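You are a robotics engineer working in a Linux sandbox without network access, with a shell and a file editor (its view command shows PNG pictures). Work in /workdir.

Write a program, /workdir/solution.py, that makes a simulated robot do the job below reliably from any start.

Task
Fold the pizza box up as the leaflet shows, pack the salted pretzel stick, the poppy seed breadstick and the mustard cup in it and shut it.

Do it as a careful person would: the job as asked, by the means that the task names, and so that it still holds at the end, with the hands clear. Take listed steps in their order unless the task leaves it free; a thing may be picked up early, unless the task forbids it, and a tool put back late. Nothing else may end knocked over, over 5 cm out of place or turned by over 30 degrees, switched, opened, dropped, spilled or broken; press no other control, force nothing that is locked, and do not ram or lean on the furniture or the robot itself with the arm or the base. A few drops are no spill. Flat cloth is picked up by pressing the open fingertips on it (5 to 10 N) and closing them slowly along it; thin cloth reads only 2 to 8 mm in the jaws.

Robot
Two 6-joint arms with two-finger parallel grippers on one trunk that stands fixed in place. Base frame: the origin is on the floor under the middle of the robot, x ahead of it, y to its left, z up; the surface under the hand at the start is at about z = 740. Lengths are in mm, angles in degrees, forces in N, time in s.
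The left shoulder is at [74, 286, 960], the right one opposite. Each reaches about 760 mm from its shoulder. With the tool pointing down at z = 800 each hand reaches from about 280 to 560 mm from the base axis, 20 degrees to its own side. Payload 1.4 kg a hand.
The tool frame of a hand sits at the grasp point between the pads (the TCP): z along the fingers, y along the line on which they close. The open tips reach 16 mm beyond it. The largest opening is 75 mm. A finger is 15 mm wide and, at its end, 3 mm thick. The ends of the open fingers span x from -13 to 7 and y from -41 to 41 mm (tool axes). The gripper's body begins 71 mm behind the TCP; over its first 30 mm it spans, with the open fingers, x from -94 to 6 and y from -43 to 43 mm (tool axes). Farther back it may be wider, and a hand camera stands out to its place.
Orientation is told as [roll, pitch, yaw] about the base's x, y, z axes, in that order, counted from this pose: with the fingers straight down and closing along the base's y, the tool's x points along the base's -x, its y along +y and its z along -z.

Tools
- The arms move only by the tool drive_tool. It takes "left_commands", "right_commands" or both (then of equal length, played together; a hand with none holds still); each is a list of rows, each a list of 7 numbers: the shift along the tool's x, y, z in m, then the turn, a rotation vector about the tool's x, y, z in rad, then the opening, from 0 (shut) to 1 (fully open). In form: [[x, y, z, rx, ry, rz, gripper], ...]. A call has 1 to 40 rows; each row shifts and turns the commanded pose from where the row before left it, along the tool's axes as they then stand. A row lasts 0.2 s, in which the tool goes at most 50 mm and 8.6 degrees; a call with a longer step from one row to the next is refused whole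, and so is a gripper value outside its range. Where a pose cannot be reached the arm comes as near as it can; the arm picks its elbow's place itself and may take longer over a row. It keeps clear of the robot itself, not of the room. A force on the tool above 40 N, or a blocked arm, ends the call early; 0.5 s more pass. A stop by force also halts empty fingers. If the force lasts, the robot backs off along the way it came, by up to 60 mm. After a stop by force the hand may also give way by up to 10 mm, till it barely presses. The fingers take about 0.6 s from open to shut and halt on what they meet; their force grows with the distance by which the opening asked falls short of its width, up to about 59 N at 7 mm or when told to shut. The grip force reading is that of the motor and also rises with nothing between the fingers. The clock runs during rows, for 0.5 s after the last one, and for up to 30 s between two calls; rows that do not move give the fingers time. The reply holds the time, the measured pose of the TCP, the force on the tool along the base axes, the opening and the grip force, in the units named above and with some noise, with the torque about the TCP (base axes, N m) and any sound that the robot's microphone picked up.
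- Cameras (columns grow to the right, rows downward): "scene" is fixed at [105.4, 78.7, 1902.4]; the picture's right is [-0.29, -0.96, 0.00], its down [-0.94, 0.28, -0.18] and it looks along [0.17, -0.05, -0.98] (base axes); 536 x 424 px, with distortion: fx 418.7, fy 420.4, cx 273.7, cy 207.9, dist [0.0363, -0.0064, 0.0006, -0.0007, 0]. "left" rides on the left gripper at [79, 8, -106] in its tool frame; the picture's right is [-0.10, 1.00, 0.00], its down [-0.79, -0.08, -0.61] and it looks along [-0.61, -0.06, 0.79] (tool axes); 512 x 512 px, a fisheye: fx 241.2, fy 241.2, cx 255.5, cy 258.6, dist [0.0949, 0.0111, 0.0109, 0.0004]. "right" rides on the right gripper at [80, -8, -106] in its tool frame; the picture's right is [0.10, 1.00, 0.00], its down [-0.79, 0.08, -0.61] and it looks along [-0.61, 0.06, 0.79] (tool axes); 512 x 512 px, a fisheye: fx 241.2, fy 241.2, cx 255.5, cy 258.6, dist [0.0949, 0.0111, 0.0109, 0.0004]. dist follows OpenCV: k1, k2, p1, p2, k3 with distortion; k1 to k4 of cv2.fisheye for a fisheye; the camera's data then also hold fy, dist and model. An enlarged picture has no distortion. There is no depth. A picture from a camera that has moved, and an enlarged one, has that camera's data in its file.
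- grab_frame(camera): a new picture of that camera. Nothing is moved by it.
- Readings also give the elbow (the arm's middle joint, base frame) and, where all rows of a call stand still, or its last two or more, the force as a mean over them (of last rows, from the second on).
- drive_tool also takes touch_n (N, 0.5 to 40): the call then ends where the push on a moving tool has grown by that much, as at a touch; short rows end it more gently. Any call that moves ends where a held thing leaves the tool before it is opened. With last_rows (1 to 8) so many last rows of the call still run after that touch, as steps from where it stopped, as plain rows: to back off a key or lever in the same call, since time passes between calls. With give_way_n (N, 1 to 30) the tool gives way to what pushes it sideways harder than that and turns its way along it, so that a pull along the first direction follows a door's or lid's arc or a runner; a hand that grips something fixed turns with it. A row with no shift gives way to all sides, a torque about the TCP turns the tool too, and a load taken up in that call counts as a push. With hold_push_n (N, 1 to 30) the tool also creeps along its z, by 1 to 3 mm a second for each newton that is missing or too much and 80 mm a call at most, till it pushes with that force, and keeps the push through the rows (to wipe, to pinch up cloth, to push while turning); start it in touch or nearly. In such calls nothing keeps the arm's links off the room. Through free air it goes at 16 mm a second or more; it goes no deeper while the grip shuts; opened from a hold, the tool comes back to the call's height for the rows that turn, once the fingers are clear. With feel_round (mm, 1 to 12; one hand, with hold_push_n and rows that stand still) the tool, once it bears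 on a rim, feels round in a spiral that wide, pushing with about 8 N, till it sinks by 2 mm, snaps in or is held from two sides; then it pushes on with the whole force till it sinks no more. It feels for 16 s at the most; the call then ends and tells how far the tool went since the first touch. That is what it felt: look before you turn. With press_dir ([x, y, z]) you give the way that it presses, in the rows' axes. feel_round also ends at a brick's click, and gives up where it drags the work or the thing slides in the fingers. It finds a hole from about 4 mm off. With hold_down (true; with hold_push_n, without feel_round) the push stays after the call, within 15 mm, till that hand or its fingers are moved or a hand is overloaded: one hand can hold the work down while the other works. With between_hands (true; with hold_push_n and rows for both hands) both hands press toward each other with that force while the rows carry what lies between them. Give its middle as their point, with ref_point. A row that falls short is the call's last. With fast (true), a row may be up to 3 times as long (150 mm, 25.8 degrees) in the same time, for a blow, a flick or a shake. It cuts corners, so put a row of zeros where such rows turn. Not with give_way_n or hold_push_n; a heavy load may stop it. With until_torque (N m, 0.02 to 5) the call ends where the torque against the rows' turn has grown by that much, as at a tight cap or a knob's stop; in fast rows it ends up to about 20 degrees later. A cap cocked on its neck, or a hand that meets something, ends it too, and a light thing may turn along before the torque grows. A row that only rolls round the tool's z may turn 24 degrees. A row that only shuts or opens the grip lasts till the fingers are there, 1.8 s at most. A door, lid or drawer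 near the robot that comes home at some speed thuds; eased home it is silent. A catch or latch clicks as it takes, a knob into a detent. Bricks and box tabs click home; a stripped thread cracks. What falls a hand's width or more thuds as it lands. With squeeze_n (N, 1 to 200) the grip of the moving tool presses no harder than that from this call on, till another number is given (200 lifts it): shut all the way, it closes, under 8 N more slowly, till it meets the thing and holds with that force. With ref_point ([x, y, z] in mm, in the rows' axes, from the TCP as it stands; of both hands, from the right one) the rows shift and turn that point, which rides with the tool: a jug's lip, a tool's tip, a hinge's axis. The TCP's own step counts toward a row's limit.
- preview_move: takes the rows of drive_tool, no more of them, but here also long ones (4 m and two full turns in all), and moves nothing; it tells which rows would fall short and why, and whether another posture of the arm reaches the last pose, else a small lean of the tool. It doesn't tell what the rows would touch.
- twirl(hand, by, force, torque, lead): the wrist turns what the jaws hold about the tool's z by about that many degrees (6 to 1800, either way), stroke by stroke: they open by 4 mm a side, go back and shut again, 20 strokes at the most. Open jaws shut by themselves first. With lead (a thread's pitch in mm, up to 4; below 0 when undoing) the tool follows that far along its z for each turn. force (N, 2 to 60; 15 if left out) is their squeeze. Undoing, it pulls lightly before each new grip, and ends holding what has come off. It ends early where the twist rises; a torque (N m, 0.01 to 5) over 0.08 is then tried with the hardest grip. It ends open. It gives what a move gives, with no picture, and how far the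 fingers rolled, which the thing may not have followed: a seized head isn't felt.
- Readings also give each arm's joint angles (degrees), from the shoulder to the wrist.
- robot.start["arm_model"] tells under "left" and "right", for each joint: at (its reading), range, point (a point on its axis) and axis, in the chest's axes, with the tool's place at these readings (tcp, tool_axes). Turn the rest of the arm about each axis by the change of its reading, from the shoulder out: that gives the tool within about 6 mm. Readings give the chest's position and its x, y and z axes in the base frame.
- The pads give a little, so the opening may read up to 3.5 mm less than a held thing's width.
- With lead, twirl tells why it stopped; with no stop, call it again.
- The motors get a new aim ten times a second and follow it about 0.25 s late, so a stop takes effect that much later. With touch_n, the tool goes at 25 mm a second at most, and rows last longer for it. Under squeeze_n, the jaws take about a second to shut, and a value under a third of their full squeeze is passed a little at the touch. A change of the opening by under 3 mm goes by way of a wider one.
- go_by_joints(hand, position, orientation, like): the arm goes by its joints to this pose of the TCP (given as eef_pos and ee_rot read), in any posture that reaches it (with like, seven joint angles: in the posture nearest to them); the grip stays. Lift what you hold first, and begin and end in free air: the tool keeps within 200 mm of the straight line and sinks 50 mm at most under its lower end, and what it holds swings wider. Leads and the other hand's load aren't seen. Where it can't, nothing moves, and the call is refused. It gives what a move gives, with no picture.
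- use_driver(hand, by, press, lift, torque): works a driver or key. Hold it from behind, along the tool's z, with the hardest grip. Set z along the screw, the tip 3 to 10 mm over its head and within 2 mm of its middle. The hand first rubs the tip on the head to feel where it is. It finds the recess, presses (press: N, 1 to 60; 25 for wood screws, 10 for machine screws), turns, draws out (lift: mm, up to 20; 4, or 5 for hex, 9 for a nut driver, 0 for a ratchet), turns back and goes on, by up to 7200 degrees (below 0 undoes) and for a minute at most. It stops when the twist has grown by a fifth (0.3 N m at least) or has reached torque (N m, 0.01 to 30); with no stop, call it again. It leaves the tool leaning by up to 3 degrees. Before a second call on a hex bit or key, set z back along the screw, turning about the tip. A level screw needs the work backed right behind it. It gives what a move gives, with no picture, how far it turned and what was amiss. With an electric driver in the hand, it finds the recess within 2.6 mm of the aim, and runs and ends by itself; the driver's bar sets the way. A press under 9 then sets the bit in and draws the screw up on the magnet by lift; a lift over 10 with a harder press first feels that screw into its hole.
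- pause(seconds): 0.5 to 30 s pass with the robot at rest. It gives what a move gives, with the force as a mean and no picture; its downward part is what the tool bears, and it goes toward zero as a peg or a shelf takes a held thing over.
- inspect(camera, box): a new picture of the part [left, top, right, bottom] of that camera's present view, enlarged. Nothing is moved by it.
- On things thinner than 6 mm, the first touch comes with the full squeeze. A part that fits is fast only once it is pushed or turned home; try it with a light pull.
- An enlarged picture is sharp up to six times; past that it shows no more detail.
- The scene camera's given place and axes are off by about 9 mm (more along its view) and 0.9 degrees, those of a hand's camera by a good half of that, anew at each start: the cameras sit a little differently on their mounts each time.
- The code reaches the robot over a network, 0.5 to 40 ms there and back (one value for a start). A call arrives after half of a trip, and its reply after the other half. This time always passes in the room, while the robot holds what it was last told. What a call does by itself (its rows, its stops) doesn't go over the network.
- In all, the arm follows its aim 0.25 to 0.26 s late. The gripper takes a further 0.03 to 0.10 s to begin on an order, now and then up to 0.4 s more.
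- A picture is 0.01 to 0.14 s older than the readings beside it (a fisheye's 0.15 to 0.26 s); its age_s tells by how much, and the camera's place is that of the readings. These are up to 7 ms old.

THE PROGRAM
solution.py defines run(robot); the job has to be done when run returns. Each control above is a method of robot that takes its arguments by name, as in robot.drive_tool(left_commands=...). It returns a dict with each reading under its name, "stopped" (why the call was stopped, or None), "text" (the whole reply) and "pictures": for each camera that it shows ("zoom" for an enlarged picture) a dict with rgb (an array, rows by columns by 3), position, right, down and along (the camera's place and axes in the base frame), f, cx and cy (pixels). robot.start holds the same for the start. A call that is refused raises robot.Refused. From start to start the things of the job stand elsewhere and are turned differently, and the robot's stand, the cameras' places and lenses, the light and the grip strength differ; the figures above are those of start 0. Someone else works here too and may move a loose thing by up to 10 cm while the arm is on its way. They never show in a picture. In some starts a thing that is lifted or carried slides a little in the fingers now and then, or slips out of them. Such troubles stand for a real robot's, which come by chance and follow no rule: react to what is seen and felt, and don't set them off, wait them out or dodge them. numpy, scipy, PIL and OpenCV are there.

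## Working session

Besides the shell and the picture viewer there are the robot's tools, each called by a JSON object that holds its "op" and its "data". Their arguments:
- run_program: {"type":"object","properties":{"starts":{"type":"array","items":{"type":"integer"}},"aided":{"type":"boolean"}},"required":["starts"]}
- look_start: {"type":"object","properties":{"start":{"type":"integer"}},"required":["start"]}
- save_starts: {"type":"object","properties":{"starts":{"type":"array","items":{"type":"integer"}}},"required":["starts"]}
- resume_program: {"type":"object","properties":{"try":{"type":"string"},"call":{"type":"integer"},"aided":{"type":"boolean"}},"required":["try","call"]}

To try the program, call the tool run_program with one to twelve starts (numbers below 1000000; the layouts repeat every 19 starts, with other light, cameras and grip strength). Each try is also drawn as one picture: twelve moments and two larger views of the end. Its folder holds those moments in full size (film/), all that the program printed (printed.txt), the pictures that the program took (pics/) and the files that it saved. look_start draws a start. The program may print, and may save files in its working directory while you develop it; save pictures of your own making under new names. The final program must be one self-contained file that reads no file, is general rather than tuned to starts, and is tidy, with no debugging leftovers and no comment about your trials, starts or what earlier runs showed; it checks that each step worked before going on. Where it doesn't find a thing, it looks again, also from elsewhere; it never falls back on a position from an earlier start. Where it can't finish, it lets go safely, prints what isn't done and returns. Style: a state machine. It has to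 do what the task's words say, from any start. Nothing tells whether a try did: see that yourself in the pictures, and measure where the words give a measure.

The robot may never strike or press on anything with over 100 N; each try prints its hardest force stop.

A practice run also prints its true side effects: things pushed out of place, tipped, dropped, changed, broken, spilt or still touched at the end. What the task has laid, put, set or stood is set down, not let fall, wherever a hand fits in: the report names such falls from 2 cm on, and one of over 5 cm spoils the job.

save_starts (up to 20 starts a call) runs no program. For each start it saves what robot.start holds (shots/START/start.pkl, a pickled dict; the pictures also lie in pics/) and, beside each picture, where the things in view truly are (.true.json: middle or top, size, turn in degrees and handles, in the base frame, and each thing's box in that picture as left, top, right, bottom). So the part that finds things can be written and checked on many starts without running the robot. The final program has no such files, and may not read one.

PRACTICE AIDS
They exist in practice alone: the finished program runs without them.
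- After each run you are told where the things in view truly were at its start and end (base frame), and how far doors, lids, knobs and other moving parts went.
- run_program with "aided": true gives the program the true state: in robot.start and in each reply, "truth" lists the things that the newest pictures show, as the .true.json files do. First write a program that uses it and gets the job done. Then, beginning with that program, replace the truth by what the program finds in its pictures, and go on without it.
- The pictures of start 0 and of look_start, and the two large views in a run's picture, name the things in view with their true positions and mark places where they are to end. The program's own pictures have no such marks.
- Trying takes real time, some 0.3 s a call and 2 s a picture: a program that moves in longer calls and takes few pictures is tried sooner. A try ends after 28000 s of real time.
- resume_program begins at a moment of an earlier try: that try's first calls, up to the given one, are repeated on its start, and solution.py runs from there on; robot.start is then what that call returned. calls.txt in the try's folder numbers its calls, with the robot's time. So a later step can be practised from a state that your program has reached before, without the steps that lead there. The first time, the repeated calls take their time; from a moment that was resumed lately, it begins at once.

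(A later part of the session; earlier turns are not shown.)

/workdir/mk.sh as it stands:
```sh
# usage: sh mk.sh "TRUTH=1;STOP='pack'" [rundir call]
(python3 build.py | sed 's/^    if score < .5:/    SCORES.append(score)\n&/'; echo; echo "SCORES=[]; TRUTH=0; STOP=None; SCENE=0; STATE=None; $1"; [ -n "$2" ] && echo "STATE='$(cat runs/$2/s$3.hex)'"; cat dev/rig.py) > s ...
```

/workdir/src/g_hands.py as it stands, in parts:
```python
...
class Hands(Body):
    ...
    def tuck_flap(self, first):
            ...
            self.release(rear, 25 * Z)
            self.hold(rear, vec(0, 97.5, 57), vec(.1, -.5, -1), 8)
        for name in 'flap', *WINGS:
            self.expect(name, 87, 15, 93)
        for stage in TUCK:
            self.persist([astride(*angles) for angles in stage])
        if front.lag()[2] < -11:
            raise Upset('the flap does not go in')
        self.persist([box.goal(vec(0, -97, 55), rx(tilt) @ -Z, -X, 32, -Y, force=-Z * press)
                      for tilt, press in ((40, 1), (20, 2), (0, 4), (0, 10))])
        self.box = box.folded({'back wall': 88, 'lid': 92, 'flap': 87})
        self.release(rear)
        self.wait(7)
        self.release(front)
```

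```bash
cd /workdir && wc -l src/*.py && cat build.py && cat dev/ends.py
```

```text
  109 src/a_base.py
  269 src/b_motion.py
  149 src/c_box.py
  269 src/d_sight.py
   94 src/e_survey.py
  115 src/f_things.py
  623 src/g_hands.py
  265 src/h_job.py
 1893 total
import glob,sys
print('\n\n\n'.join(open(f).read().strip('\n') for f in sorted(glob.glob('/workdir/src/*.py'))))
# ends.py 093 [from to] -> m.png : per try the tray before shutting, the last hand picture and the last film frame
import sys,glob,re,cv2,json,numpy as np
runs=sorted(glob.glob(f'/workdir/runs/{sys.argv[1]}_*'),key=lambda r:int(r.split('start')[-1]))
if len(sys.argv)>2: runs=runs[int(sys.argv[2]):int(sys.argv[3])]
tiles=[]
for r in runs:
    P=sorted(glob.glob(r+'/pics/*.png'),key=lambda f:int(re.findall(r'(\d+)_',f.split('/')[-1])[0]))
    a,b=(cv2.resize(cv2.imread(P[i])[20:320,40:472],(288,200),interpolation=cv2.INTER_AREA) for i in (-4,-2))
    c=cv2.resize(cv2.imread(sorted(glob.glob(r+'/film/*'))[-1]),(320,200),interpolation=cv2.INTER_AREA)
    t=np.hstack([a,b,c]); cv2.putText(t,r.split('start')[-1],(4,20),0,.7,(255,255,255),2); tiles.append(t)
tiles+=[0*tiles[0]]*(len(tiles)%2)
cv2.imwrite('/workdir/m.png',np.vstack([np.hstack(tiles[i:i+2]) for i in range(0,len(tiles),2)]))
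```

```bash
cd /workdir && sed -i 's/vec(0, -97, 55)/vec(0, -100, 55)/' src/g_hands.py && sh mk.sh "SCENE=0" && python3 dev/dry.py 2>&1 | grep -v "{}" | grep -v "{'sight_from .': ([^)]*)}"; python3 build.py > solution.py && cp solution.py solution_106.py && rm -rf src_106 && cp -r src src_106 && python3 -c "import solution" && wc solution.py && python3 -m pyflakes solution.py 2>&1 | head
```

```text
 1893 11044 89859 solution.py
python3.13: No module named pyflakes
```

View /workdir/m.png

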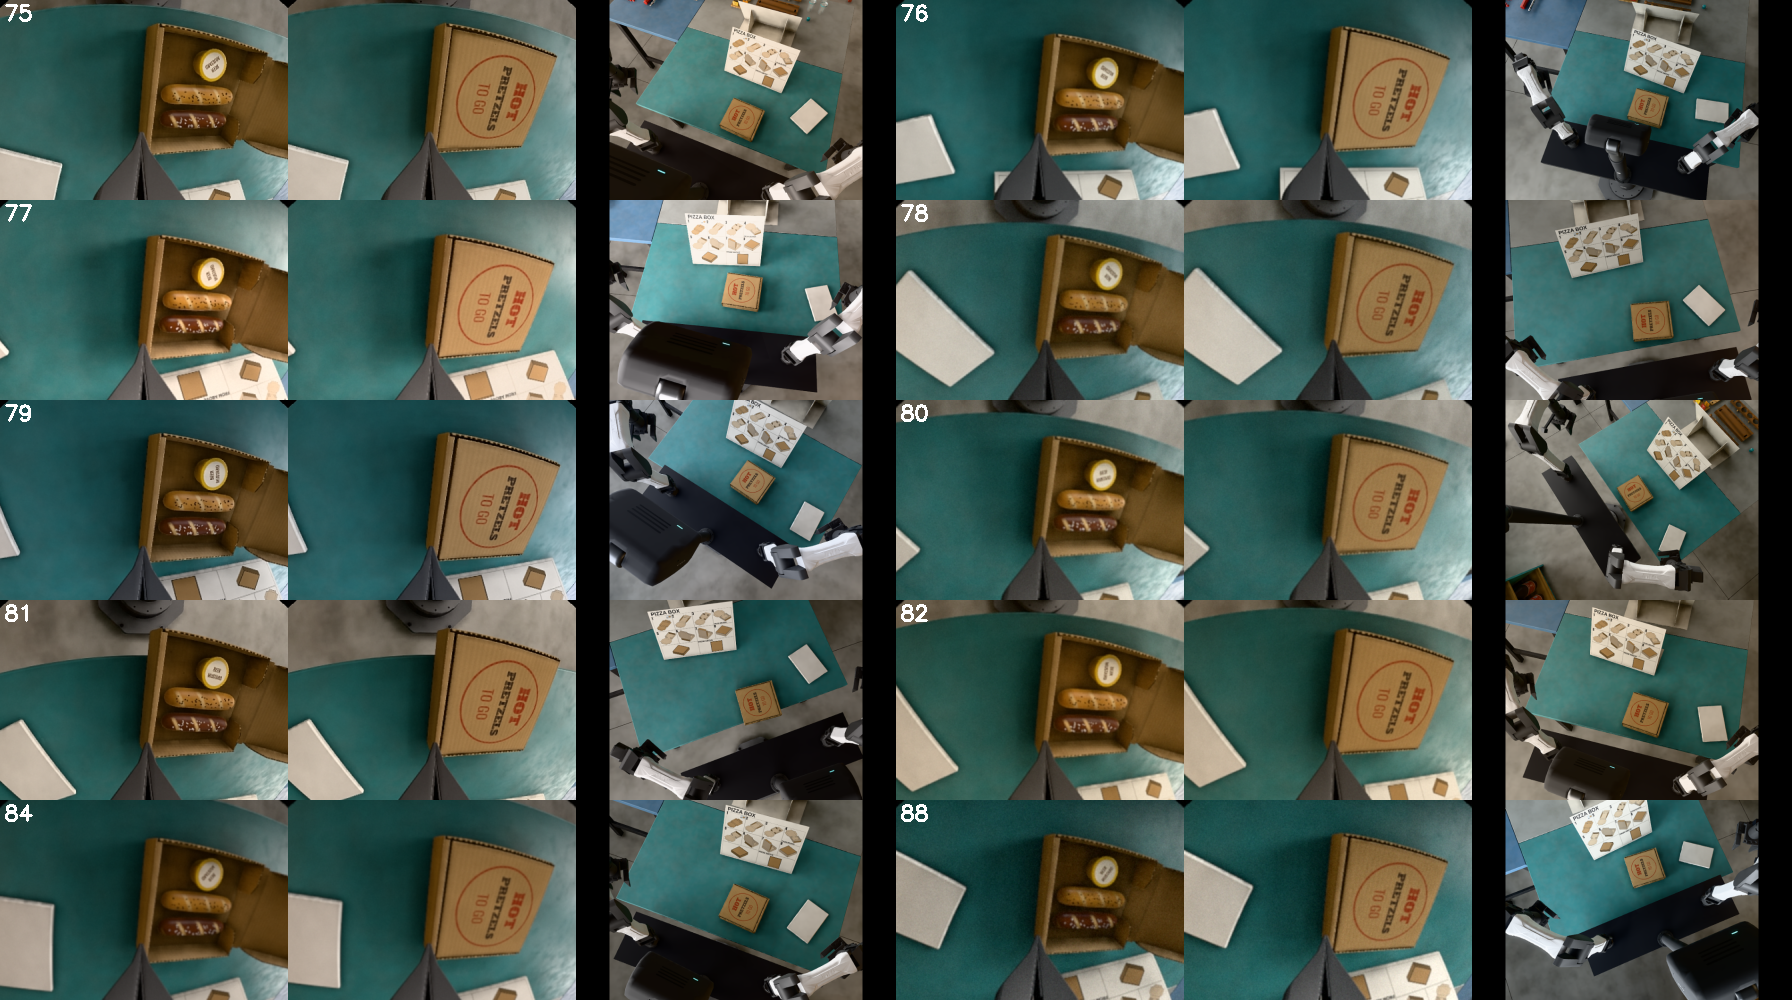

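{"op": "run_program", "data": {"starts": [95,96,97,98,99,100,101,102,103,104]}}

```text
start 95: the program ran to its end; ended at 786 s after 605 calls; force stops 0; side effects: none; picture: runs/106_start95/film.png
truly, at the start (base frame, mm): pizza box middle [384.0, -91.0, 741.0], turned -15.0 degrees; salted pretzel stick middle [489.0, -443.0, 766.0], turned -85.0 degrees; pizza box inside top [385.0, -90.0, 743.0], turned -15.0 degrees; poppy seed breadstick middle [420.0, -447.0, 766.0], turned -90.0 degrees; mustard cup middle [282.0, 421.0, 755.0], turned -100.0 degrees; pizza box left back ear middle [298.0, 62.0, 741.0], turned to 0.0 degrees (shut 90.0, open 0.0); pizza box left side middle [266.0, -60.0, 741.0], turned to 0.0 degrees (shut 90.0, open 0.0); pizza box inner wall middle [338.0, -270.0, 741.0], turned to 0.0 degrees (shut 90.0, open 0.0); pizza box back wall middle [416.0, 32.0, 741.0], turned to -0.0 degrees (shut 90.0, open 0.0); pizza box wall top middle [345.0, -242.0, 741.0], turned to -0.0 degrees (shut 90.0, open 0.0); pizza box front wall middle [352.0, -214.0, 741.0], turned to -0.0 degrees (shut 90.0, open 0.0); pizza box left lid wing middle [340.0, 182.0, 741.0], turned to 0.0 degrees (shut 90.0, open 0.0); pizza box left front ear middle [234.0, -184.0, 741.0], turned to -0.0 degrees (shut 90.0, open 0.0); white serving board middle [454.0, -445.0, 746.0], turned -177.0 degrees; pizza box right front ear middle [470.0, -245.0, 741.0], turned to -0.0 degrees (shut 90.0, open 0.0); pizza box lid middle [447.0, 150.0, 741.0], turned to 0.0 degrees (shut 90.0, open 0.0)
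truly, at the end (base frame, mm): pizza box middle [376.0, -54.0, 741.0], turned -4.0 degrees; pizza box inside top [376.0, -52.0, 743.0], turned -4.0 degrees; white serving board middle [454.0, -445.0, 746.0], turned -177.0 degrees; pizza box wall top middle [369.0, -152.0, 793.0], turned to 87.2 degrees (shut 90.0, open 0.0); pizza box front wall middle [369.0, -156.0, 767.0], turned to 89.4 degrees (shut 90.0, open 0.0); pizza box inner wall middle [370.0, -148.0, 768.0], turned to 92.0 degrees (shut 90.0, open 0.0)
truly, parts that move: pizza box left back ear turns from 90 (shut) to 0 (open) degrees: 0 at the start, -3.6 to 156.1 on the way, 89.5 at the end; pizza box left side turns from 90 (shut) to 0 (open) degrees: 0 at the start, 0 to 136.3 on the way, 89.6 at the end; pizza box inner wall turns from 90 (shut) to 0 (open) degrees: 0 at the start, 0 to 108.8 on the way, 92 at the end; pizza box back wall turns from 90 (shut) to 0 (open) degrees: -0 at the start, -3.5 to 90.5 on the way, 87.6 at the end; pizza box wall top turns from 90 (shut) to 0 (open) degrees: -0 at the start, -0 to 97.2 on the way, 87.2 at the end; pizza box front wall turns from 90 (shut) to 0 (open) degrees: -0 at the start, -0 to 92.2 on the way, 89.4 at the end; pizza box left lid wing turns from 90 (shut) to 0 (open) degrees: 0 at the start, -0.2 to 150.1 on the way, 88.3 at the end; pizza box left front ear turns from 90 (shut) to 0 (open) degrees: -0 at the start, -3.6 to 137 on the way, 89.6 at the end

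start 96: the program ran to its end; ended at 377 s after 345 calls; force stops 0; side effects: snack box front is still touched; picture: runs/106_start96/film.png
truly, at the start (base frame, mm): pizza box middle [328.0, -178.0, 741.0], turned 3.0 degrees; salted pretzel stick middle [377.0, -477.0, 766.0], turned 18.0 degrees; pizza box inside top [328.0, -176.0, 743.0], turned 3.0 degrees; poppy seed breadstick middle [396.0, -544.0, 766.0], turned 13.0 degrees; mustard cup middle [423.0, 388.0, 755.0], turned -149.0 degrees; pizza box inner wall middle [337.0, -362.0, 741.0], turned to 0.0 degrees (shut 90.0, open 0.0); pizza box wall top middle [336.0, -334.0, 741.0], turned to -0.0 degrees (shut 90.0, open 0.0); pizza box back wall middle [322.0, -51.0, 741.0], turned to -0.0 degrees (shut 90.0, open 0.0); pizza box lid middle [317.0, 71.0, 741.0], turned to 0.0 degrees (shut 90.0, open 0.0); pizza box front wall middle [334.0, -305.0, 741.0], turned to -0.0 degrees (shut 90.0, open 0.0); pizza box left back ear middle [201.0, -57.0, 741.0], turned to 0.0 degrees (shut 90.0, open 0.0); pizza box left lid wing middle [204.0, 69.0, 741.0], turned to 0.0 degrees (shut 90.0, open 0.0); pizza box left front ear middle [213.0, -311.0, 741.0], turned to -0.0 degrees (shut 90.0, open 0.0); white serving board middle [386.0, -511.0, 746.0], turned -74.0 degrees; pizza box right lid wing middle [429.0, 80.0, 741.0], turned to 0.0 degrees (shut 90.0, open 0.0); pizza box right back ear middle [444.0, -45.0, 741.0], turned to 0.0 degrees (shut 90.0, open 0.0)
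truly, at the end (base frame, mm): pizza box middle [408.0, -57.0, 742.0], turned 5.0 degrees; salted pretzel stick middle [377.0, -477.0, 766.0], turned 18.0 degrees; pizza box inside top [408.0, -56.0, 743.0], turned 5.0 degrees; poppy seed breadstick middle [396.0, -544.0, 766.0], turned 13.0 degrees; mustard cup middle [423.0, 388.0, 755.0], turned -149.0 degrees; pizza box front wall middle [418.0, -184.0, 741.0], turned to 0.2 degrees (shut 90.0, open 0.0); pizza box wall top middle [420.0, -213.0, 742.0], turned to 0.4 degrees (shut 90.0, open 0.0); pizza box inner wall middle [423.0, -241.0, 742.0], turned to -0.0 degrees (shut 90.0, open 0.0); pizza box left front ear middle [343.0, -166.0, 773.0], turned to 80.1 degrees (shut 90.0, open 0.0); pizza box right front ear middle [494.0, -155.0, 775.0], turned to 78.3 degrees (shut 90.0, open 0.0); pizza box left side middle [306.0, -66.0, 767.0], turned to 77.8 degrees (shut 90.0, open 0.0); pizza box left back ear middle [326.0, 34.0, 773.0], turned to 90.4 degrees (shut 90.0, open 0.0); pizza box right side middle [512.0, -49.0, 766.0], turned to 71.2 degrees (shut 90.0, open 0.0); pizza box back wall middle [398.0, 69.0, 742.0], turned to -0.5 degrees (shut 90.0, open 0.0); pizza box right back ear middle [478.0, 44.0, 775.0], turned to 95.5 degrees (shut 90.0, open 0.0); pizza box left lid wing middle [276.0, 186.0, 742.0], turned to 0.0 degrees (shut 90.0, open 0.0)
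truly, parts that move: pizza box inner wall turns from 90 (shut) to 0 (open) degrees: 0 at the start, 0 to 0 on the way, -0 at the end; pizza box wall top turns from 90 (shut) to 0 (open) degrees: -0 at the start, -0 to 0.4 on the way, 0.4 at the end; pizza box back wall turns from 90 (shut) to 0 (open) degrees: -0 at the start, -2.6 to 0.2 on the way, -0.5 at the end; pizza box lid turns from 90 (shut) to 0 (open) degrees: 0 at the start, -0.1 to 0 on the way, -0 at the end; pizza box front wall turns from 90 (shut) to 0 (open) degrees: -0 at the start, -0 to 37 on the way, 0.2 at the end; pizza box left back ear turns from 90 (shut) to 0 (open) degrees: 0 at the start, 0 to 154.4 on the way, 90.4 at the end; pizza box left lid wing turns from 90 (shut) to 0 (open) degrees: 0 at the start, 0 to 0 on the way, 0 at the end; pizza box left front ear turns from 90 (shut) to 0 (open) degrees: -0 at the start, -0 to 141.7 on the way, 80.1 at the end
Stopped: could not finish folding the front wall over the ears. Not done: folding the front wall over the ears; folding the back wall; folding the lid's wings; folding the lid's flap; packing the box; shutting the lid.
Stopped: could not finish setting down what is held and taking the hands clear. Not done: setting down what is held and taking the hands clear.

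start 97: the program ran to its end; ended at 787 s after 613 calls; force stops 0; side effects: none; picture: runs/106_start97/film.png
truly, at the start (base frame, mm): pizza box middle [516.0, -2.0, 741.0], turned 11.0 degrees; salted pretzel stick middle [402.0, -337.0, 766.0], turned 35.0 degrees; pizza box inside top [515.0, -1.0, 743.0], turned 11.0 degrees; poppy seed breadstick middle [440.0, -396.0, 766.0], turned 30.0 degrees; mustard cup middle [508.0, 462.0, 755.0], turned -117.0 degrees; pizza box left front ear middle [419.0, -150.0, 741.0], turned to -0.0 degrees (shut 90.0, open 0.0); white serving board middle [421.0, -367.0, 746.0], turned -57.0 degrees; pizza box left side middle [395.0, -25.0, 741.0], turned to 0.0 degrees (shut 90.0, open 0.0); pizza box wall top middle [544.0, -156.0, 741.0], turned to -0.0 degrees (shut 90.0, open 0.0); pizza box inner wall middle [550.0, -184.0, 741.0], turned to 0.0 degrees (shut 90.0, open 0.0); pizza box front wall middle [539.0, -128.0, 741.0], turned to -0.0 degrees (shut 90.0, open 0.0); pizza box lid flap middle [448.0, 358.0, 741.0], turned to 0.0 degrees (shut 90.0, open 0.0); pizza box left lid wing middle [359.0, 225.0, 741.0], turned to 0.0 degrees (shut 90.0, open 0.0); pizza box left back ear middle [372.0, 100.0, 741.0], turned to 0.0 degrees (shut 90.0, open 0.0); pizza box lid middle [470.0, 243.0, 741.0], turned to 0.0 degrees (shut 90.0, open 0.0); pizza box right front ear middle [659.0, -105.0, 741.0], turned to -0.0 degrees (shut 90.0, open 0.0)
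truly, at the end (base frame, mm): pizza box middle [377.0, -57.0, 741.0], turned -4.0 degrees; pizza box inside top [377.0, -55.0, 743.0], turned -4.0 degrees; white serving board middle [420.0, -366.0, 746.0], turned -57.0 degrees; pizza box wall top middle [370.0, -155.0, 793.0], turned to 89.3 degrees (shut 90.0, open 0.0); pizza box front wall middle [369.0, -158.0, 767.0], turned to 89.4 degrees (shut 90.0, open 0.0); pizza box inner wall middle [370.0, -151.0, 768.0], turned to 89.9 degrees (shut 90.0, open 0.0); pizza box lid flap middle [370.0, -147.0, 772.0], turned to 87.4 degrees (shut 90.0, open 0.0)
truly, parts that move: pizza box left front ear turns from 90 (shut) to 0 (open) degrees: -0 at the start, -5 to 139.4 on the way, 89.6 at the end; pizza box left side turns from 90 (shut) to 0 (open) degrees: 0 at the start, 0 to 137 on the way, 89.2 at the end; pizza box wall top turns from 90 (shut) to 0 (open) degrees: -0 at the start, -0 to 97.2 on the way, 89.3 at the end; pizza box inner wall turns from 90 (shut) to 0 (open) degrees: 0 at the start, 0 to 109.6 on the way, 89.9 at the end; pizza box front wall turns from 90 (shut) to 0 (open) degrees: -0 at the start, -0 to 92.9 on the way, 89.4 at the end; pizza box lid flap turns from 90 (shut) to 0 (open) degrees: 0 at the start, -20.9 to 119.6 on the way, 87.4 at the end; pizza box left lid wing turns from 90 (shut) to 0 (open) degrees: 0 at the start, 0 to 150.3 on the way, 88.2 at the end; pizza box left back ear turns from 90 (shut) to 0 (open) degrees: 0 at the start, -5 to 153.1 on the way, 89.4 at the end

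start 98: the program ran to its end; ended at 809 s after 643 calls; force stops 0; side effects: none; picture: runs/106_start98/film.png
truly, at the start (base frame, mm): pizza box middle [342.0, -55.0, 741.0], turned 10.0 degrees; salted pretzel stick middle [351.0, -489.0, 766.0], turned -177.0 degrees; pizza box inside top [342.0, -53.0, 743.0], turned 10.0 degrees; poppy seed breadstick middle [349.0, -419.0, 766.0], turned 178.0 degrees; mustard cup middle [303.0, 441.0, 755.0], turned -153.0 degrees; pizza box lid flap middle [279.0, 307.0, 741.0], turned to 0.0 degrees (shut 90.0, open 0.0); pizza box inner wall middle [374.0, -236.0, 741.0], turned to 0.0 degrees (shut 90.0, open 0.0); pizza box wall top middle [369.0, -209.0, 741.0], turned to -0.0 degrees (shut 90.0, open 0.0); pizza box front wall middle [364.0, -180.0, 741.0], turned to -0.0 degrees (shut 90.0, open 0.0); pizza box left front ear middle [244.0, -201.0, 741.0], turned to -0.0 degrees (shut 90.0, open 0.0); pizza box lid middle [299.0, 191.0, 741.0], turned to 0.0 degrees (shut 90.0, open 0.0); pizza box right lid wing middle [409.0, 214.0, 741.0], turned to 0.0 degrees (shut 90.0, open 0.0); pizza box right front ear middle [484.0, -159.0, 741.0], turned to -0.0 degrees (shut 90.0, open 0.0); pizza box left lid wing middle [188.0, 175.0, 741.0], turned to 0.0 degrees (shut 90.0, open 0.0); pizza box left side middle [222.0, -76.0, 741.0], turned to 0.0 degrees (shut 90.0, open 0.0); white serving board middle [350.0, -454.0, 746.0], turned 91.0 degrees
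truly, at the end (base frame, mm): pizza box middle [375.0, -48.0, 741.0], turned -2.0 degrees; pizza box inside top [375.0, -46.0, 743.0], turned -2.0 degrees; white serving board middle [350.0, -454.0, 746.0], turned 91.0 degrees; pizza box wall top middle [370.0, -146.0, 793.0], turned to 85.3 degrees (shut 90.0, open 0.0); pizza box front wall middle [370.0, -149.0, 767.0], turned to 89.5 degrees (shut 90.0, open 0.0); pizza box inner wall middle [371.0, -142.0, 768.0], turned to 93.9 degrees (shut 90.0, open 0.0); pizza box lid flap middle [371.0, -138.0, 770.0], turned to 87.0 degrees (shut 90.0, open 0.0)
truly, parts that move: pizza box lid flap turns from 90 (shut) to 0 (open) degrees: 0 at the start, -19 to 119.1 on the way, 87 at the end; pizza box inner wall turns from 90 (shut) to 0 (open) degrees: 0 at the start, 0 to 110.1 on the way, 93.9 at the end; pizza box wall top turns from 90 (shut) to 0 (open) degrees: -0 at the start, -0 to 95.8 on the way, 85.3 at the end; pizza box front wall turns from 90 (shut) to 0 (open) degrees: -0 at the start, -0 to 93 on the way, 89.5 at the end; pizza box left front ear turns from 90 (shut) to 0 (open) degrees: -0 at the start, -2.3 to 140.1 on the way, 89.6 at the end; pizza box lid turns from 90 (shut) to 0 (open) degrees: 0 at the start, -2.1 to 92.7 on the way, 92.7 at the end; pizza box right lid wing turns from 90 (shut) to 0 (open) degrees: 0 at the start, -0.7 to 151 on the way, 88.7 at the end; pizza box right front ear turns from 90 (shut) to 0 (open) degrees: -0 at the start, -5 to 145.3 on the way, 89.6 at the end

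start 99: the program ran to its end; ended at 792 s after 618 calls; force stops 0; side effects: none; picture: runs/106_start99/film.png
truly, at the start (base frame, mm): pizza box middle [390.0, -101.0, 741.0], turned 3.0 degrees; salted pretzel stick middle [427.0, -523.0, 766.0], turned -149.0 degrees; pizza box inside top [390.0, -100.0, 743.0], turned 3.0 degrees; poppy seed breadstick middle [393.0, -461.0, 766.0], turned -154.0 degrees; mustard cup middle [472.0, 352.0, 755.0], turned 97.0 degrees; pizza box lid flap middle [371.0, 265.0, 741.0], turned to 0.0 degrees (shut 90.0, open 0.0); pizza box inner wall middle [400.0, -286.0, 741.0], turned to 0.0 degrees (shut 90.0, open 0.0); pizza box wall top middle [399.0, -257.0, 741.0], turned to -0.0 degrees (shut 90.0, open 0.0); pizza box left front ear middle [275.0, -235.0, 741.0], turned to -0.0 degrees (shut 90.0, open 0.0); pizza box front wall middle [397.0, -228.0, 741.0], turned to -0.0 degrees (shut 90.0, open 0.0); pizza box left side middle [268.0, -108.0, 741.0], turned to 0.0 degrees (shut 90.0, open 0.0); pizza box right front ear middle [519.0, -222.0, 741.0], turned to -0.0 degrees (shut 90.0, open 0.0); pizza box left lid wing middle [265.0, 145.0, 741.0], turned to 0.0 degrees (shut 90.0, open 0.0); white serving board middle [410.0, -492.0, 746.0], turned 119.0 degrees; pizza box lid middle [377.0, 148.0, 741.0], turned to 0.0 degrees (shut 90.0, open 0.0); pizza box right lid wing middle [489.0, 157.0, 741.0], turned to 0.0 degrees (shut 90.0, open 0.0)
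truly, at the end (base frame, mm): pizza box middle [383.0, -52.0, 741.0], turned -3.0 degrees; pizza box inside top [384.0, -50.0, 743.0], turned -3.0 degrees; white serving board middle [410.0, -492.0, 746.0], turned 119.0 degrees; pizza box wall top middle [378.0, -150.0, 793.0], turned to 87.7 degrees (shut 90.0, open 0.0); pizza box front wall middle [378.0, -154.0, 767.0], turned to 89.4 degrees (shut 90.0, open 0.0); pizza box inner wall middle [378.0, -146.0, 768.0], turned to 91.5 degrees (shut 90.0, open 0.0); pizza box lid flap middle [379.0, -142.0, 770.0], turned to 86.9 degrees (shut 90.0, open 0.0)
truly, parts that move: pizza box lid flap turns from 90 (shut) to 0 (open) degrees: 0 at the start, -22.6 to 119.1 on the way, 86.9 at the end; pizza box inner wall turns from 90 (shut) to 0 (open) degrees: 0 at the start, 0 to 109.6 on the way, 91.5 at the end; pizza box wall top turns from 90 (shut) to 0 (open) degrees: -0 at the start, -0 to 97.2 on the way, 87.7 at the end; pizza box left front ear turns from 90 (shut) to 0 (open) degrees: -0 at the start, -3.3 to 144 on the way, 89.6 at the end; pizza box front wall turns from 90 (shut) to 0 (open) degrees: -0 at the start, -0 to 92.6 on the way, 89.4 at the end; pizza box left side turns from 90 (shut) to 0 (open) degrees: 0 at the start, 0 to 136.2 on the way, 89.3 at the end; pizza box right front ear turns from 90 (shut) to 0 (open) degrees: -0 at the start, -9.5 to 147.4 on the way, 89.6 at the end; pizza box left lid wing turns from 90 (shut) to 0 (open) degrees: 0 at the start, 0 to 147.8 on the way, 87.9 at the end

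start 100: the program ran to its end; ended at 928 s after 707 calls; force stops 0; side effects: none; picture: runs/106_start100/film.png
truly, at the start (base frame, mm): pizza box middle [478.0, -25.0, 741.0], turned -26.0 degrees; salted pretzel stick middle [498.0, -445.0, 766.0], turned -164.0 degrees; pizza box inside top [479.0, -23.0, 743.0], turned -26.0 degrees; poppy seed breadstick middle [481.0, -377.0, 766.0], turned -169.0 degrees; mustard cup middle [523.0, 475.0, 755.0], turned 107.0 degrees; pizza box inner wall middle [397.0, -191.0, 741.0], turned to 0.0 degrees (shut 90.0, open 0.0); pizza box wall top middle [410.0, -165.0, 741.0], turned to -0.0 degrees (shut 90.0, open 0.0); pizza box front wall middle [423.0, -139.0, 741.0], turned to -0.0 degrees (shut 90.0, open 0.0); pizza box left front ear middle [313.0, -86.0, 741.0], turned to -0.0 degrees (shut 90.0, open 0.0); pizza box left side middle [369.0, 29.0, 741.0], turned to 0.0 degrees (shut 90.0, open 0.0); pizza box right front ear middle [532.0, -193.0, 741.0], turned to -0.0 degrees (shut 90.0, open 0.0); pizza box left back ear middle [425.0, 143.0, 741.0], turned to 0.0 degrees (shut 90.0, open 0.0); white serving board middle [489.0, -411.0, 746.0], turned 104.0 degrees; pizza box right side middle [588.0, -79.0, 741.0], turned to 0.0 degrees (shut 90.0, open 0.0); pizza box back wall middle [534.0, 89.0, 741.0], turned to -0.0 degrees (shut 90.0, open 0.0); pizza box left lid wing middle [489.0, 251.0, 741.0], turned to 0.0 degrees (shut 90.0, open 0.0)
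truly, at the end (base frame, mm): pizza box middle [366.0, -63.0, 741.0], turned -6.0 degrees; pizza box inside top [366.0, -61.0, 743.0], turned -6.0 degrees; white serving board middle [489.0, -411.0, 746.0], turned 104.0 degrees; pizza box wall top middle [355.0, -161.0, 793.0], turned to 90.3 degrees (shut 90.0, open 0.0); pizza box front wall middle [355.0, -164.0, 767.0], turned to 89.4 degrees (shut 90.0, open 0.0); pizza box inner wall middle [356.0, -157.0, 767.0], turned to 88.9 degrees (shut 90.0, open 0.0); pizza box lid flap middle [356.0, -153.0, 772.0], turned to 87.3 degrees (shut 90.0, open 0.0)
truly, parts that move: pizza box inner wall turns from 90 (shut) to 0 (open) degrees: 0 at the start, 0 to 110.3 on the way, 88.9 at the end; pizza box wall top turns from 90 (shut) to 0 (open) degrees: -0 at the start, -0 to 97.1 on the way, 90.3 at the end; pizza box front wall turns from 90 (shut) to 0 (open) degrees: -0 at the start, -0 to 92.9 on the way, 89.4 at the end; pizza box left front ear turns from 90 (shut) to 0 (open) degrees: -0 at the start, -3.7 to 141.4 on the way, 89.6 at the end; pizza box left side turns from 90 (shut) to 0 (open) degrees: 0 at the start, 0 to 136.4 on the way, 89.3 at the end; pizza box right front ear turns from 90 (shut) to 0 (open) degrees: -0 at the start, -4.9 to 148.5 on the way, 89.6 at the end; pizza box left back ear turns from 90 (shut) to 0 (open) degrees: 0 at the start, -3.7 to 152.2 on the way, 89.4 at the end; pizza box right side turns from 90 (shut) to 0 (open) degrees: 0 at the start, 0 to 137 on the way, 89.3 at the end

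start 101: the program ran to its end; ended at 878 s after 680 calls; force stops 0; side effects: none; picture: runs/106_start101/film.png
truly, at the start (base frame, mm): pizza box middle [475.0, -68.0, 741.0], turned 11.0 degrees; salted pretzel stick middle [445.0, -466.0, 766.0], turned -161.0 degrees; pizza box inside top [475.0, -67.0, 743.0], turned 11.0 degrees; poppy seed breadstick middle [425.0, -399.0, 766.0], turned -166.0 degrees; mustard cup middle [480.0, 383.0, 755.0], turned 0.0 degrees; pizza box left front ear middle [381.0, -218.0, 741.0], turned to -0.0 degrees (shut 90.0, open 0.0); pizza box left back ear middle [330.0, 32.0, 741.0], turned to 0.0 degrees (shut 90.0, open 0.0); pizza box left lid wing middle [315.0, 157.0, 741.0], turned to 0.0 degrees (shut 90.0, open 0.0); pizza box left side middle [355.0, -93.0, 741.0], turned to 0.0 degrees (shut 90.0, open 0.0); pizza box back wall middle [450.0, 56.0, 741.0], turned to -0.0 degrees (shut 90.0, open 0.0); pizza box front wall middle [500.0, -193.0, 741.0], turned to -0.0 degrees (shut 90.0, open 0.0); pizza box wall top middle [506.0, -221.0, 741.0], turned to -0.0 degrees (shut 90.0, open 0.0); pizza box lid middle [425.0, 176.0, 741.0], turned to 0.0 degrees (shut 90.0, open 0.0); pizza box inner wall middle [512.0, -249.0, 741.0], turned to 0.0 degrees (shut 90.0, open 0.0); white serving board middle [435.0, -433.0, 746.0], turned 107.0 degrees; pizza box lid flap middle [402.0, 291.0, 741.0], turned to 0.0 degrees (shut 90.0, open 0.0)
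truly, at the end (base frame, mm): pizza box middle [390.0, -60.0, 741.0], turned -5.0 degrees; pizza box inside top [391.0, -58.0, 743.0], turned -5.0 degrees; white serving board middle [435.0, -432.0, 746.0], turned 107.0 degrees; pizza box wall top middle [381.0, -158.0, 793.0], turned to 85.4 degrees (shut 90.0, open 0.0); pizza box front wall middle [381.0, -161.0, 767.0], turned to 89.5 degrees (shut 90.0, open 0.0); pizza box inner wall middle [382.0, -154.0, 768.0], turned to 93.8 degrees (shut 90.0, open 0.0); pizza box lid flap middle [382.0, -149.0, 772.0], turned to 87.3 degrees (shut 90.0, open 0.0)
truly, parts that move: pizza box left front ear turns from 90 (shut) to 0 (open) degrees: -0 at the start, -4.9 to 140 on the way, 89.6 at the end; pizza box left back ear turns from 90 (shut) to 0 (open) degrees: 0 at the start, -4.9 to 155.2 on the way, 89.5 at the end; pizza box left lid wing turns from 90 (shut) to 0 (open) degrees: 0 at the start, -0.1 to 150.2 on the way, 88.4 at the end; pizza box left side turns from 90 (shut) to 0 (open) degrees: 0 at the start, 0 to 137 on the way, 89.2 at the end; pizza box back wall turns from 90 (shut) to 0 (open) degrees: -0 at the start, -3.6 to 90.5 on the way, 87.5 at the end; pizza box front wall turns from 90 (shut) to 0 (open) degrees: -0 at the start, -0 to 93.2 on the way, 89.5 at the end; pizza box wall top turns from 90 (shut) to 0 (open) degrees: -0 at the start, -0 to 97 on the way, 85.4 at the end; pizza box lid turns from 90 (shut) to 0 (open) degrees: 0 at the start, -2.1 to 92.4 on the way, 92.4 at the end

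start 102: the program ran to its end; ended at 853 s after 667 calls; force stops 0; side effects: none; picture: runs/106_start102/film.png
truly, at the start (base frame, mm): pizza box middle [317.0, -1.0, 741.0], turned -177.0 degrees; salted pretzel stick middle [325.0, -539.0, 766.0], turned -107.0 degrees; pizza box inside top [317.0, -3.0, 743.0], turned -177.0 degrees; poppy seed breadstick middle [259.0, -516.0, 766.0], turned -112.0 degrees; mustard cup middle [292.0, 266.0, 755.0], turned 135.0 degrees; pizza box lid flap middle [334.0, -367.0, 741.0], turned to 0.0 degrees (shut 90.0, open 0.0); pizza box right side middle [195.0, -7.0, 741.0], turned to 0.0 degrees (shut 90.0, open 0.0); white serving board middle [292.0, -527.0, 746.0], turned 161.0 degrees; pizza box front wall middle [311.0, 126.0, 741.0], turned to -0.0 degrees (shut 90.0, open 0.0); pizza box right front ear middle [189.0, 120.0, 741.0], turned to -0.0 degrees (shut 90.0, open 0.0); pizza box back wall middle [323.0, -128.0, 741.0], turned to -0.0 degrees (shut 90.0, open 0.0); pizza box wall top middle [309.0, 155.0, 741.0], turned to -0.0 degrees (shut 90.0, open 0.0); pizza box right back ear middle [201.0, -134.0, 741.0], turned to 0.0 degrees (shut 90.0, open 0.0); pizza box left side middle [439.0, 5.0, 741.0], turned to 0.0 degrees (shut 90.0, open 0.0); pizza box inner wall middle [308.0, 183.0, 741.0], turned to 0.0 degrees (shut 90.0, open 0.0); pizza box lid middle [329.0, -250.0, 741.0], turned to 0.0 degrees (shut 90.0, open 0.0)
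truly, at the end (base frame, mm): pizza box middle [387.0, 57.0, 741.0], turned -176.0 degrees; pizza box inside top [387.0, 55.0, 743.0], turned -176.0 degrees; white serving board middle [291.0, -527.0, 746.0], turned 161.0 degrees; pizza box wall top middle [381.0, 155.0, 793.0], turned to 88.2 degrees (shut 90.0, open 0.0); pizza box front wall middle [381.0, 159.0, 767.0], turned to 89.4 degrees (shut 90.0, open 0.0); pizza box inner wall middle [381.0, 152.0, 768.0], turned to 91.0 degrees (shut 90.0, open 0.0); pizza box lid flap middle [381.0, 147.0, 769.0], turned to 86.7 degrees (shut 90.0, open 0.0)
truly, parts that move: pizza box lid flap turns from 90 (shut) to 0 (open) degrees: 0 at the start, -20.5 to 119.8 on the way, 86.7 at the end; pizza box right side turns from 90 (shut) to 0 (open) degrees: 0 at the start, 0 to 138.7 on the way, 89.4 at the end; pizza box front wall turns from 90 (shut) to 0 (open) degrees: -0 at the start, -0 to 91.7 on the way, 89.4 at the end; pizza box right front ear turns from 90 (shut) to 0 (open) degrees: -0 at the start, -8.5 to 146.9 on the way, 89.6 at the end; pizza box back wall turns from 90 (shut) to 0 (open) degrees: -0 at the start, -3.5 to 90.5 on the way, 87.6 at the end; pizza box wall top turns from 90 (shut) to 0 (open) degrees: -0 at the start, -0 to 98.4 on the way, 88.2 at the end; pizza box right back ear turns from 90 (shut) to 0 (open) degrees: 0 at the start, -8.5 to 152.3 on the way, 89.5 at the end; pizza box left side turns from 90 (shut) to 0 (open) degrees: 0 at the start, 0 to 138.4 on the way, 89.4 at the end

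start 103: the program ran to its end; ended at 817 s after 631 calls; force stops 0; side effects: none; picture: runs/106_start103/film.png
truly, at the start (base frame, mm): pizza box middle [391.0, -22.0, 741.0], turned 10.0 degrees; salted pretzel stick middle [448.0, -367.0, 766.0], turned -16.0 degrees; pizza box inside top [391.0, -21.0, 743.0], turned 10.0 degrees; poppy seed breadstick middle [426.0, -433.0, 766.0], turned -21.0 degrees; mustard cup middle [556.0, 392.0, 755.0], turned -9.0 degrees; pizza box left back ear middle [249.0, 81.0, 741.0], turned to 0.0 degrees (shut 90.0, open 0.0); pizza box inner wall middle [423.0, -204.0, 741.0], turned to 0.0 degrees (shut 90.0, open 0.0); pizza box wall top middle [418.0, -176.0, 741.0], turned to -0.0 degrees (shut 90.0, open 0.0); pizza box left side middle [271.0, -44.0, 741.0], turned to 0.0 degrees (shut 90.0, open 0.0); pizza box front wall middle [413.0, -148.0, 741.0], turned to -0.0 degrees (shut 90.0, open 0.0); pizza box left front ear middle [293.0, -169.0, 741.0], turned to -0.0 degrees (shut 90.0, open 0.0); pizza box back wall middle [369.0, 103.0, 741.0], turned to -0.0 degrees (shut 90.0, open 0.0); pizza box left lid wing middle [237.0, 207.0, 741.0], turned to 0.0 degrees (shut 90.0, open 0.0); pizza box right front ear middle [533.0, -127.0, 741.0], turned to -0.0 degrees (shut 90.0, open 0.0); pizza box lid middle [348.0, 223.0, 741.0], turned to 0.0 degrees (shut 90.0, open 0.0); white serving board middle [437.0, -400.0, 746.0], turned -108.0 degrees
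truly, at the end (base frame, mm): pizza box middle [377.0, -59.0, 741.0], turned -5.0 degrees; pizza box inside top [377.0, -57.0, 743.0], turned -5.0 degrees; white serving board middle [437.0, -400.0, 746.0], turned -108.0 degrees; pizza box wall top middle [369.0, -157.0, 793.0], turned to 88.4 degrees (shut 90.0, open 0.0); pizza box front wall middle [369.0, -160.0, 767.0], turned to 89.4 degrees (shut 90.0, open 0.0); pizza box inner wall middle [370.0, -153.0, 768.0], turned to 90.8 degrees (shut 90.0, open 0.0); pizza box lid flap middle [370.0, -149.0, 772.0], turned to 87.3 degrees (shut 90.0, open 0.0)
truly, parts that move: pizza box left back ear turns from 90 (shut) to 0 (open) degrees: 0 at the start, -4.6 to 154.9 on the way, 89.5 at the end; pizza box inner wall turns from 90 (shut) to 0 (open) degrees: 0 at the start, 0 to 109.8 on the way, 90.8 at the end; pizza box wall top turns from 90 (shut) to 0 (open) degrees: -0 at the start, -0 to 100.3 on the way, 88.4 at the end; pizza box left side turns from 90 (shut) to 0 (open) degrees: 0 at the start, 0 to 136.8 on the way, 89.3 at the end; pizza box front wall turns from 90 (shut) to 0 (open) degrees: -0 at the start, -0 to 92.8 on the way, 89.4 at the end; pizza box left front ear turns from 90 (shut) to 0 (open) degrees: -0 at the start, -4.6 to 141.7 on the way, 89.6 at the end; pizza box back wall turns from 90 (shut) to 0 (open) degrees: -0 at the start, -4.8 to 90.5 on the way, 87.5 at the end; pizza box left lid wing turns from 90 (shut) to 0 (open) degrees: 0 at the start, 0 to 150.4 on the way, 88.3 at the end

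start 104: the program ran to its end; ended at 843 s after 664 calls; force stops 0; side effects: none; picture: runs/106_start104/film.png
truly, at the start (base frame, mm): pizza box middle [359.0, -74.0, 741.0], turned 17.0 degrees; salted pretzel stick middle [396.0, -432.0, 766.0], turned 116.0 degrees; pizza box inside top [358.0, -73.0, 743.0], turned 17.0 degrees; poppy seed breadstick middle [460.0, -403.0, 766.0], turned 111.0 degrees; mustard cup middle [321.0, 397.0, 755.0], turned 51.0 degrees; pizza box back wall middle [321.0, 47.0, 741.0], turned to -0.0 degrees (shut 90.0, open 0.0); pizza box left back ear middle [205.0, 11.0, 741.0], turned to 0.0 degrees (shut 90.0, open 0.0); pizza box lid middle [285.0, 164.0, 741.0], turned to 0.0 degrees (shut 90.0, open 0.0); pizza box left lid wing middle [177.0, 134.0, 741.0], turned to 0.0 degrees (shut 90.0, open 0.0); pizza box left side middle [242.0, -110.0, 741.0], turned to 0.0 degrees (shut 90.0, open 0.0); pizza box right back ear middle [438.0, 83.0, 741.0], turned to 0.0 degrees (shut 90.0, open 0.0); pizza box right lid wing middle [391.0, 200.0, 741.0], turned to 0.0 degrees (shut 90.0, open 0.0); pizza box right side middle [476.0, -38.0, 741.0], turned to 0.0 degrees (shut 90.0, open 0.0); white serving board middle [428.0, -417.0, 746.0], turned 24.0 degrees; pizza box lid flap middle [250.0, 276.0, 741.0], turned to 0.0 degrees (shut 90.0, open 0.0); pizza box front wall middle [397.0, -196.0, 741.0], turned to -0.0 degrees (shut 90.0, open 0.0)
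truly, at the end (base frame, mm): pizza box middle [380.0, -61.0, 741.0], turned -5.0 degrees; pizza box inside top [380.0, -60.0, 743.0], turned -5.0 degrees; white serving board middle [429.0, -417.0, 746.0], turned 24.0 degrees; pizza box wall top middle [372.0, -159.0, 793.0], turned to 86.0 degrees (shut 90.0, open 0.0); pizza box front wall middle [372.0, -163.0, 767.0], turned to 89.5 degrees (shut 90.0, open 0.0); pizza box inner wall middle [372.0, -156.0, 768.0], turned to 93.2 degrees (shut 90.0, open 0.0); pizza box lid flap middle [372.0, -151.0, 772.0], turned to 87.4 degrees (shut 90.0, open 0.0)
truly, parts that move: pizza box back wall turns from 90 (shut) to 0 (open) degrees: -0 at the start, -3.4 to 90.5 on the way, 87.5 at the end; pizza box left back ear turns from 90 (shut) to 0 (open) degrees: 0 at the start, -3.7 to 153.5 on the way, 89.5 at the end; pizza box lid turns from 90 (shut) to 0 (open) degrees: 0 at the start, -1.9 to 92.3 on the way, 92.3 at the end; pizza box left lid wing turns from 90 (shut) to 0 (open) degrees: 0 at the start, -0.2 to 149.9 on the way, 88.4 at the end; pizza box left side turns from 90 (shut) to 0 (open) degrees: 0 at the start, 0 to 136.4 on the way, 89.2 at the end; pizza box right back ear turns from 90 (shut) to 0 (open) degrees: 0 at the start, -6.2 to 163 on the way, 89.5 at the end; pizza box right lid wing turns from 90 (shut) to 0 (open) degrees: 0 at the start, 0 to 150.6 on the way, 88.4 at the end; pizza box right side turns from 90 (shut) to 0 (open) degrees: 0 at the start, 0 to 137.6 on the way, 89.2 at the end
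```

View /workdir/runs/106_start96/film.png

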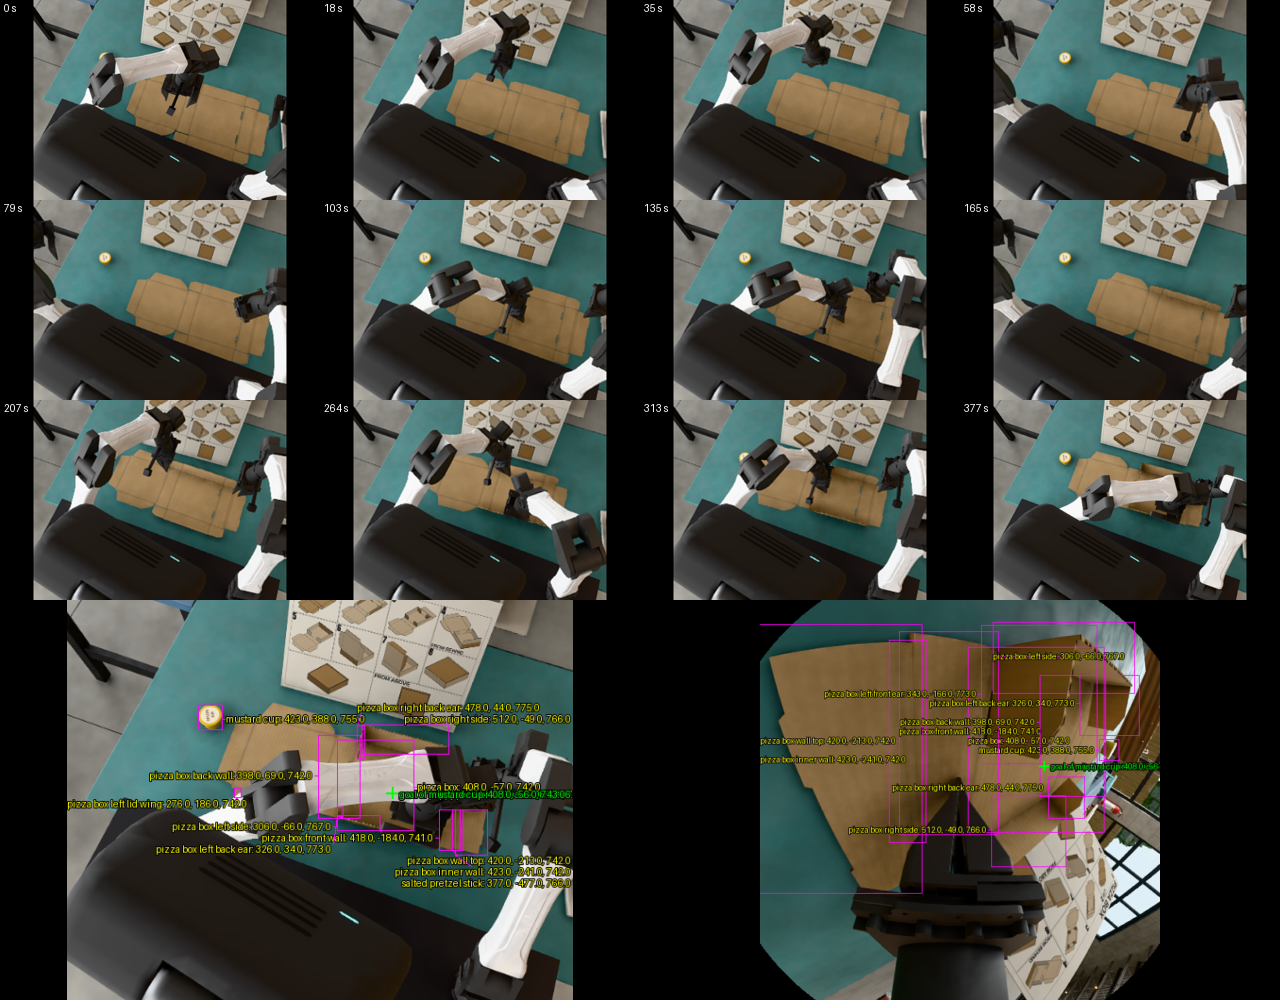

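```bash
cd /workdir && cat runs/106_start96/printed.txt; ls runs/106_start96 runs/106_start96/pics; tail -130 runs/106_start96/calls.txt | cut -c1-150; for r in runs/106_*; do echo $r; cat $r/printed.txt; done
```

```text
Stopped: could not finish folding the front wall over the ears. Not done: folding the front wall over the ears; folding the back wall; folding the lid's wings; folding the lid's flap; packing the box; shutting the lid.
Stopped: could not finish setting down what is held and taking the hands clear. Not done: setting down what is held and taking the hands clear.
runs/106_start96:
calls.txt
film
film.png
pics
printed.txt
solution.py

runs/106_start96/pics:
000_left.json
000_left.png
000_right.json
000_right.png
000_scene.json
000_scene.png
004_scene.json
004_scene.png
005_left.json
005_left.png
006_right.json
006_right.png
011_left.json
011_left.png
014_left.json
014_left.png
017_left.json
017_left.png
021_left.json
021_left.png
024_left.json
024_left.png
027_left.json
027_left.png
031_left.json
031_left.png
035_left.json
035_left.png
038_left.json
038_left.png
041_left.json
041_left.png
045_zoom.json
045_zoom.png
054_right.json
054_right.png
058_right.json
058_right.png
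061_right.json
061_right.png
064_right.json
064_right.png
068_right.json
068_right.png
072_right.json
072_right.png
075_right.json
075_right.png
079_right.json
079_right.png
082_right.json
082_right.png
085_right.json
085_right.png
089_zoom.json
089_zoom.png
096_left.json
096_left.png
099_right.json
099_right.png
100_left.json
100_left.png
114_right.json
114_right.png
140_right.json
140_right.png
141_left.json
141_left.png
152_right.json
152_right.png
178_right.json
178_right.png
179_left.json
179_left.png
196_right.json
196_right.png
197_left.json
197_left.png
201_right.json
201_right.png
217_right.json
217_right.png
218_left.json
218_left.png
221_right.json
221_right.png
237_right.json
237_right.png
238_left.json
238_left.png
241_right.json
241_right.png
257_right.json
257_right.png
258_left.json
258_left.png
261_right.json
261_right.png
262_left.json
262_left.png
293_right.json
293_right.png
294_left.json
294_left.png
325_right.json
325_right.png
326_left.json
326_left.png
329_right.json
329_right.png
330_left.json
330_left.png
216 249.1 s preview_move
217 251.0 s drive_tool
218 258.5 s pause
219 258.5 s preview_move
220 260.6 s drive_tool
221 260.7 s preview_move
222 263.6 s drive_tool
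223 263.6 s preview_move
224 267.3 s drive_tool
225 267.3 s grab_frame
226 267.4 s grab_frame
227 267.9 s preview_move
228 269.0 s drive_tool
229 269.0 s grab_frame
230 269.1 s grab_frame
231 269.3 s preview_move
232 272.8 s drive_tool
233 272.8 s preview_move
234 275.1 s drive_tool
235 275.2 s preview_move
236 276.5 s drive_tool
237 276.5 s preview_move
238 277.8 s drive_tool
239 277.8 s preview_move
240 279.1 s drive_tool
241 285.6 s pause
242 285.7 s preview_move
243 287.4 s drive_tool
244 287.4 s preview_move
245 290.5 s drive_tool
246 290.5 s preview_move
247 291.9 s drive_tool
248 291.9 s preview_move
249 294.1 s drive_tool
250 294.1 s preview_move
251 295.4 s drive_tool
252 301.9 s pause
253 302.0 s preview_move
254 303.9 s drive_tool
255 303.9 s preview_move
256 305.6 s drive_tool
257 305.6 s preview_move
258 307.6 s drive_tool
259 307.6 s grab_frame
260 307.6 s grab_frame
261 309.2 s preview_move
262 312.7 s drive_tool
263 312.7 s preview_move
264 315.1 s drive_tool
265 315.1 s preview_move
266 316.4 s drive_tool
267 316.4 s preview_move
268 317.5 s drive_tool
269 317.5 s preview_move
270 318.7 s drive_tool
271 322.2 s pause
272 322.2 s preview_move
273 323.7 s drive_tool
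274 323.7 s preview_move
275 326.6 s drive_tool
276 326.6 s preview_move
277 328.2 s drive_tool
278 328.2 s preview_move
279 329.9 s drive_tool
280 329.9 s preview_move
281 331.0 s drive_tool
282 334.5 s pause
283 334.6 s preview_move
284 336.3 s drive_tool
285 336.3 s preview_move
286 338.4 s drive_tool
287 338.4 s preview_move
288 340.3 s drive_tool
289 340.3 s grab_frame
290 340.4 s grab_frame
291 342.0 s preview_move
292 343.1 s drive_tool
293 343.1 s grab_frame
294 343.1 s grab_frame
295 343.3 s preview_move
296 347.1 s drive_tool
297 347.1 s preview_move
298 350.4 s drive_tool
299 350.4 s preview_move
300 353.5 s drive_tool
301 353.5 s preview_move
302 356.6 s drive_tool
303 357.4 s go_by_joints
304 357.4 s preview_move
305 359.2 s drive_tool
306 359.2 s preview_move
307 360.2 s drive_tool
308 360.2 s preview_move
309 361.3 s drive_tool
310 362.0 s go_by_joints
311 362.0 s preview_move
312 362.9 s drive_tool
313 362.9 s preview_move
314 363.9 s drive_tool
315 363.9 s preview_move
316 364.8 s drive_tool
317 365.5 s go_by_joints
318 365.5 s preview_move
319 367.0 s drive_tool
320 367.0 s preview_move
321 367.9 s drive_tool
322 367.9 s preview_move
323 368.8 s drive_tool
324 369.5 s go_by_joints
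325 369.5 s preview_move
326 371.0 s drive_tool
327 371.0 s preview_move
328 371.9 s drive_tool
329 371.9 s preview_move
330 371.9 s preview_move
331 373.3 s drive_tool
332 373.3 s preview_move
333 374.3 s drive_tool
334 374.3 s preview_move
335 374.3 s preview_move
336 375.7 s drive_tool
337 375.7 s preview_move
338 376.6 s drive_tool
339 376.6 s preview_move
340 376.6 s preview_move
341 376.7 s preview_move
342 376.7 s preview_move
343 376.7 s preview_move
344 376.7 s preview_move
345 376.7 s preview_move
runs/106_start100
runs/106_start101
runs/106_start102
runs/106_start103
runs/106_start104
runs/106_start95
runs/106_start96
Stopped: could not finish folding the front wall over the ears. Not done: folding the front wall over the ears; folding the back wall; folding the lid's wings; folding the lid's flap; packing the box; shutting the lid.
Stopped: could not finish setting down what is held and taking the hands clear. Not done: setting down what is held and taking the hands clear.
runs/106_start97
runs/106_start98
runs/106_start99
```

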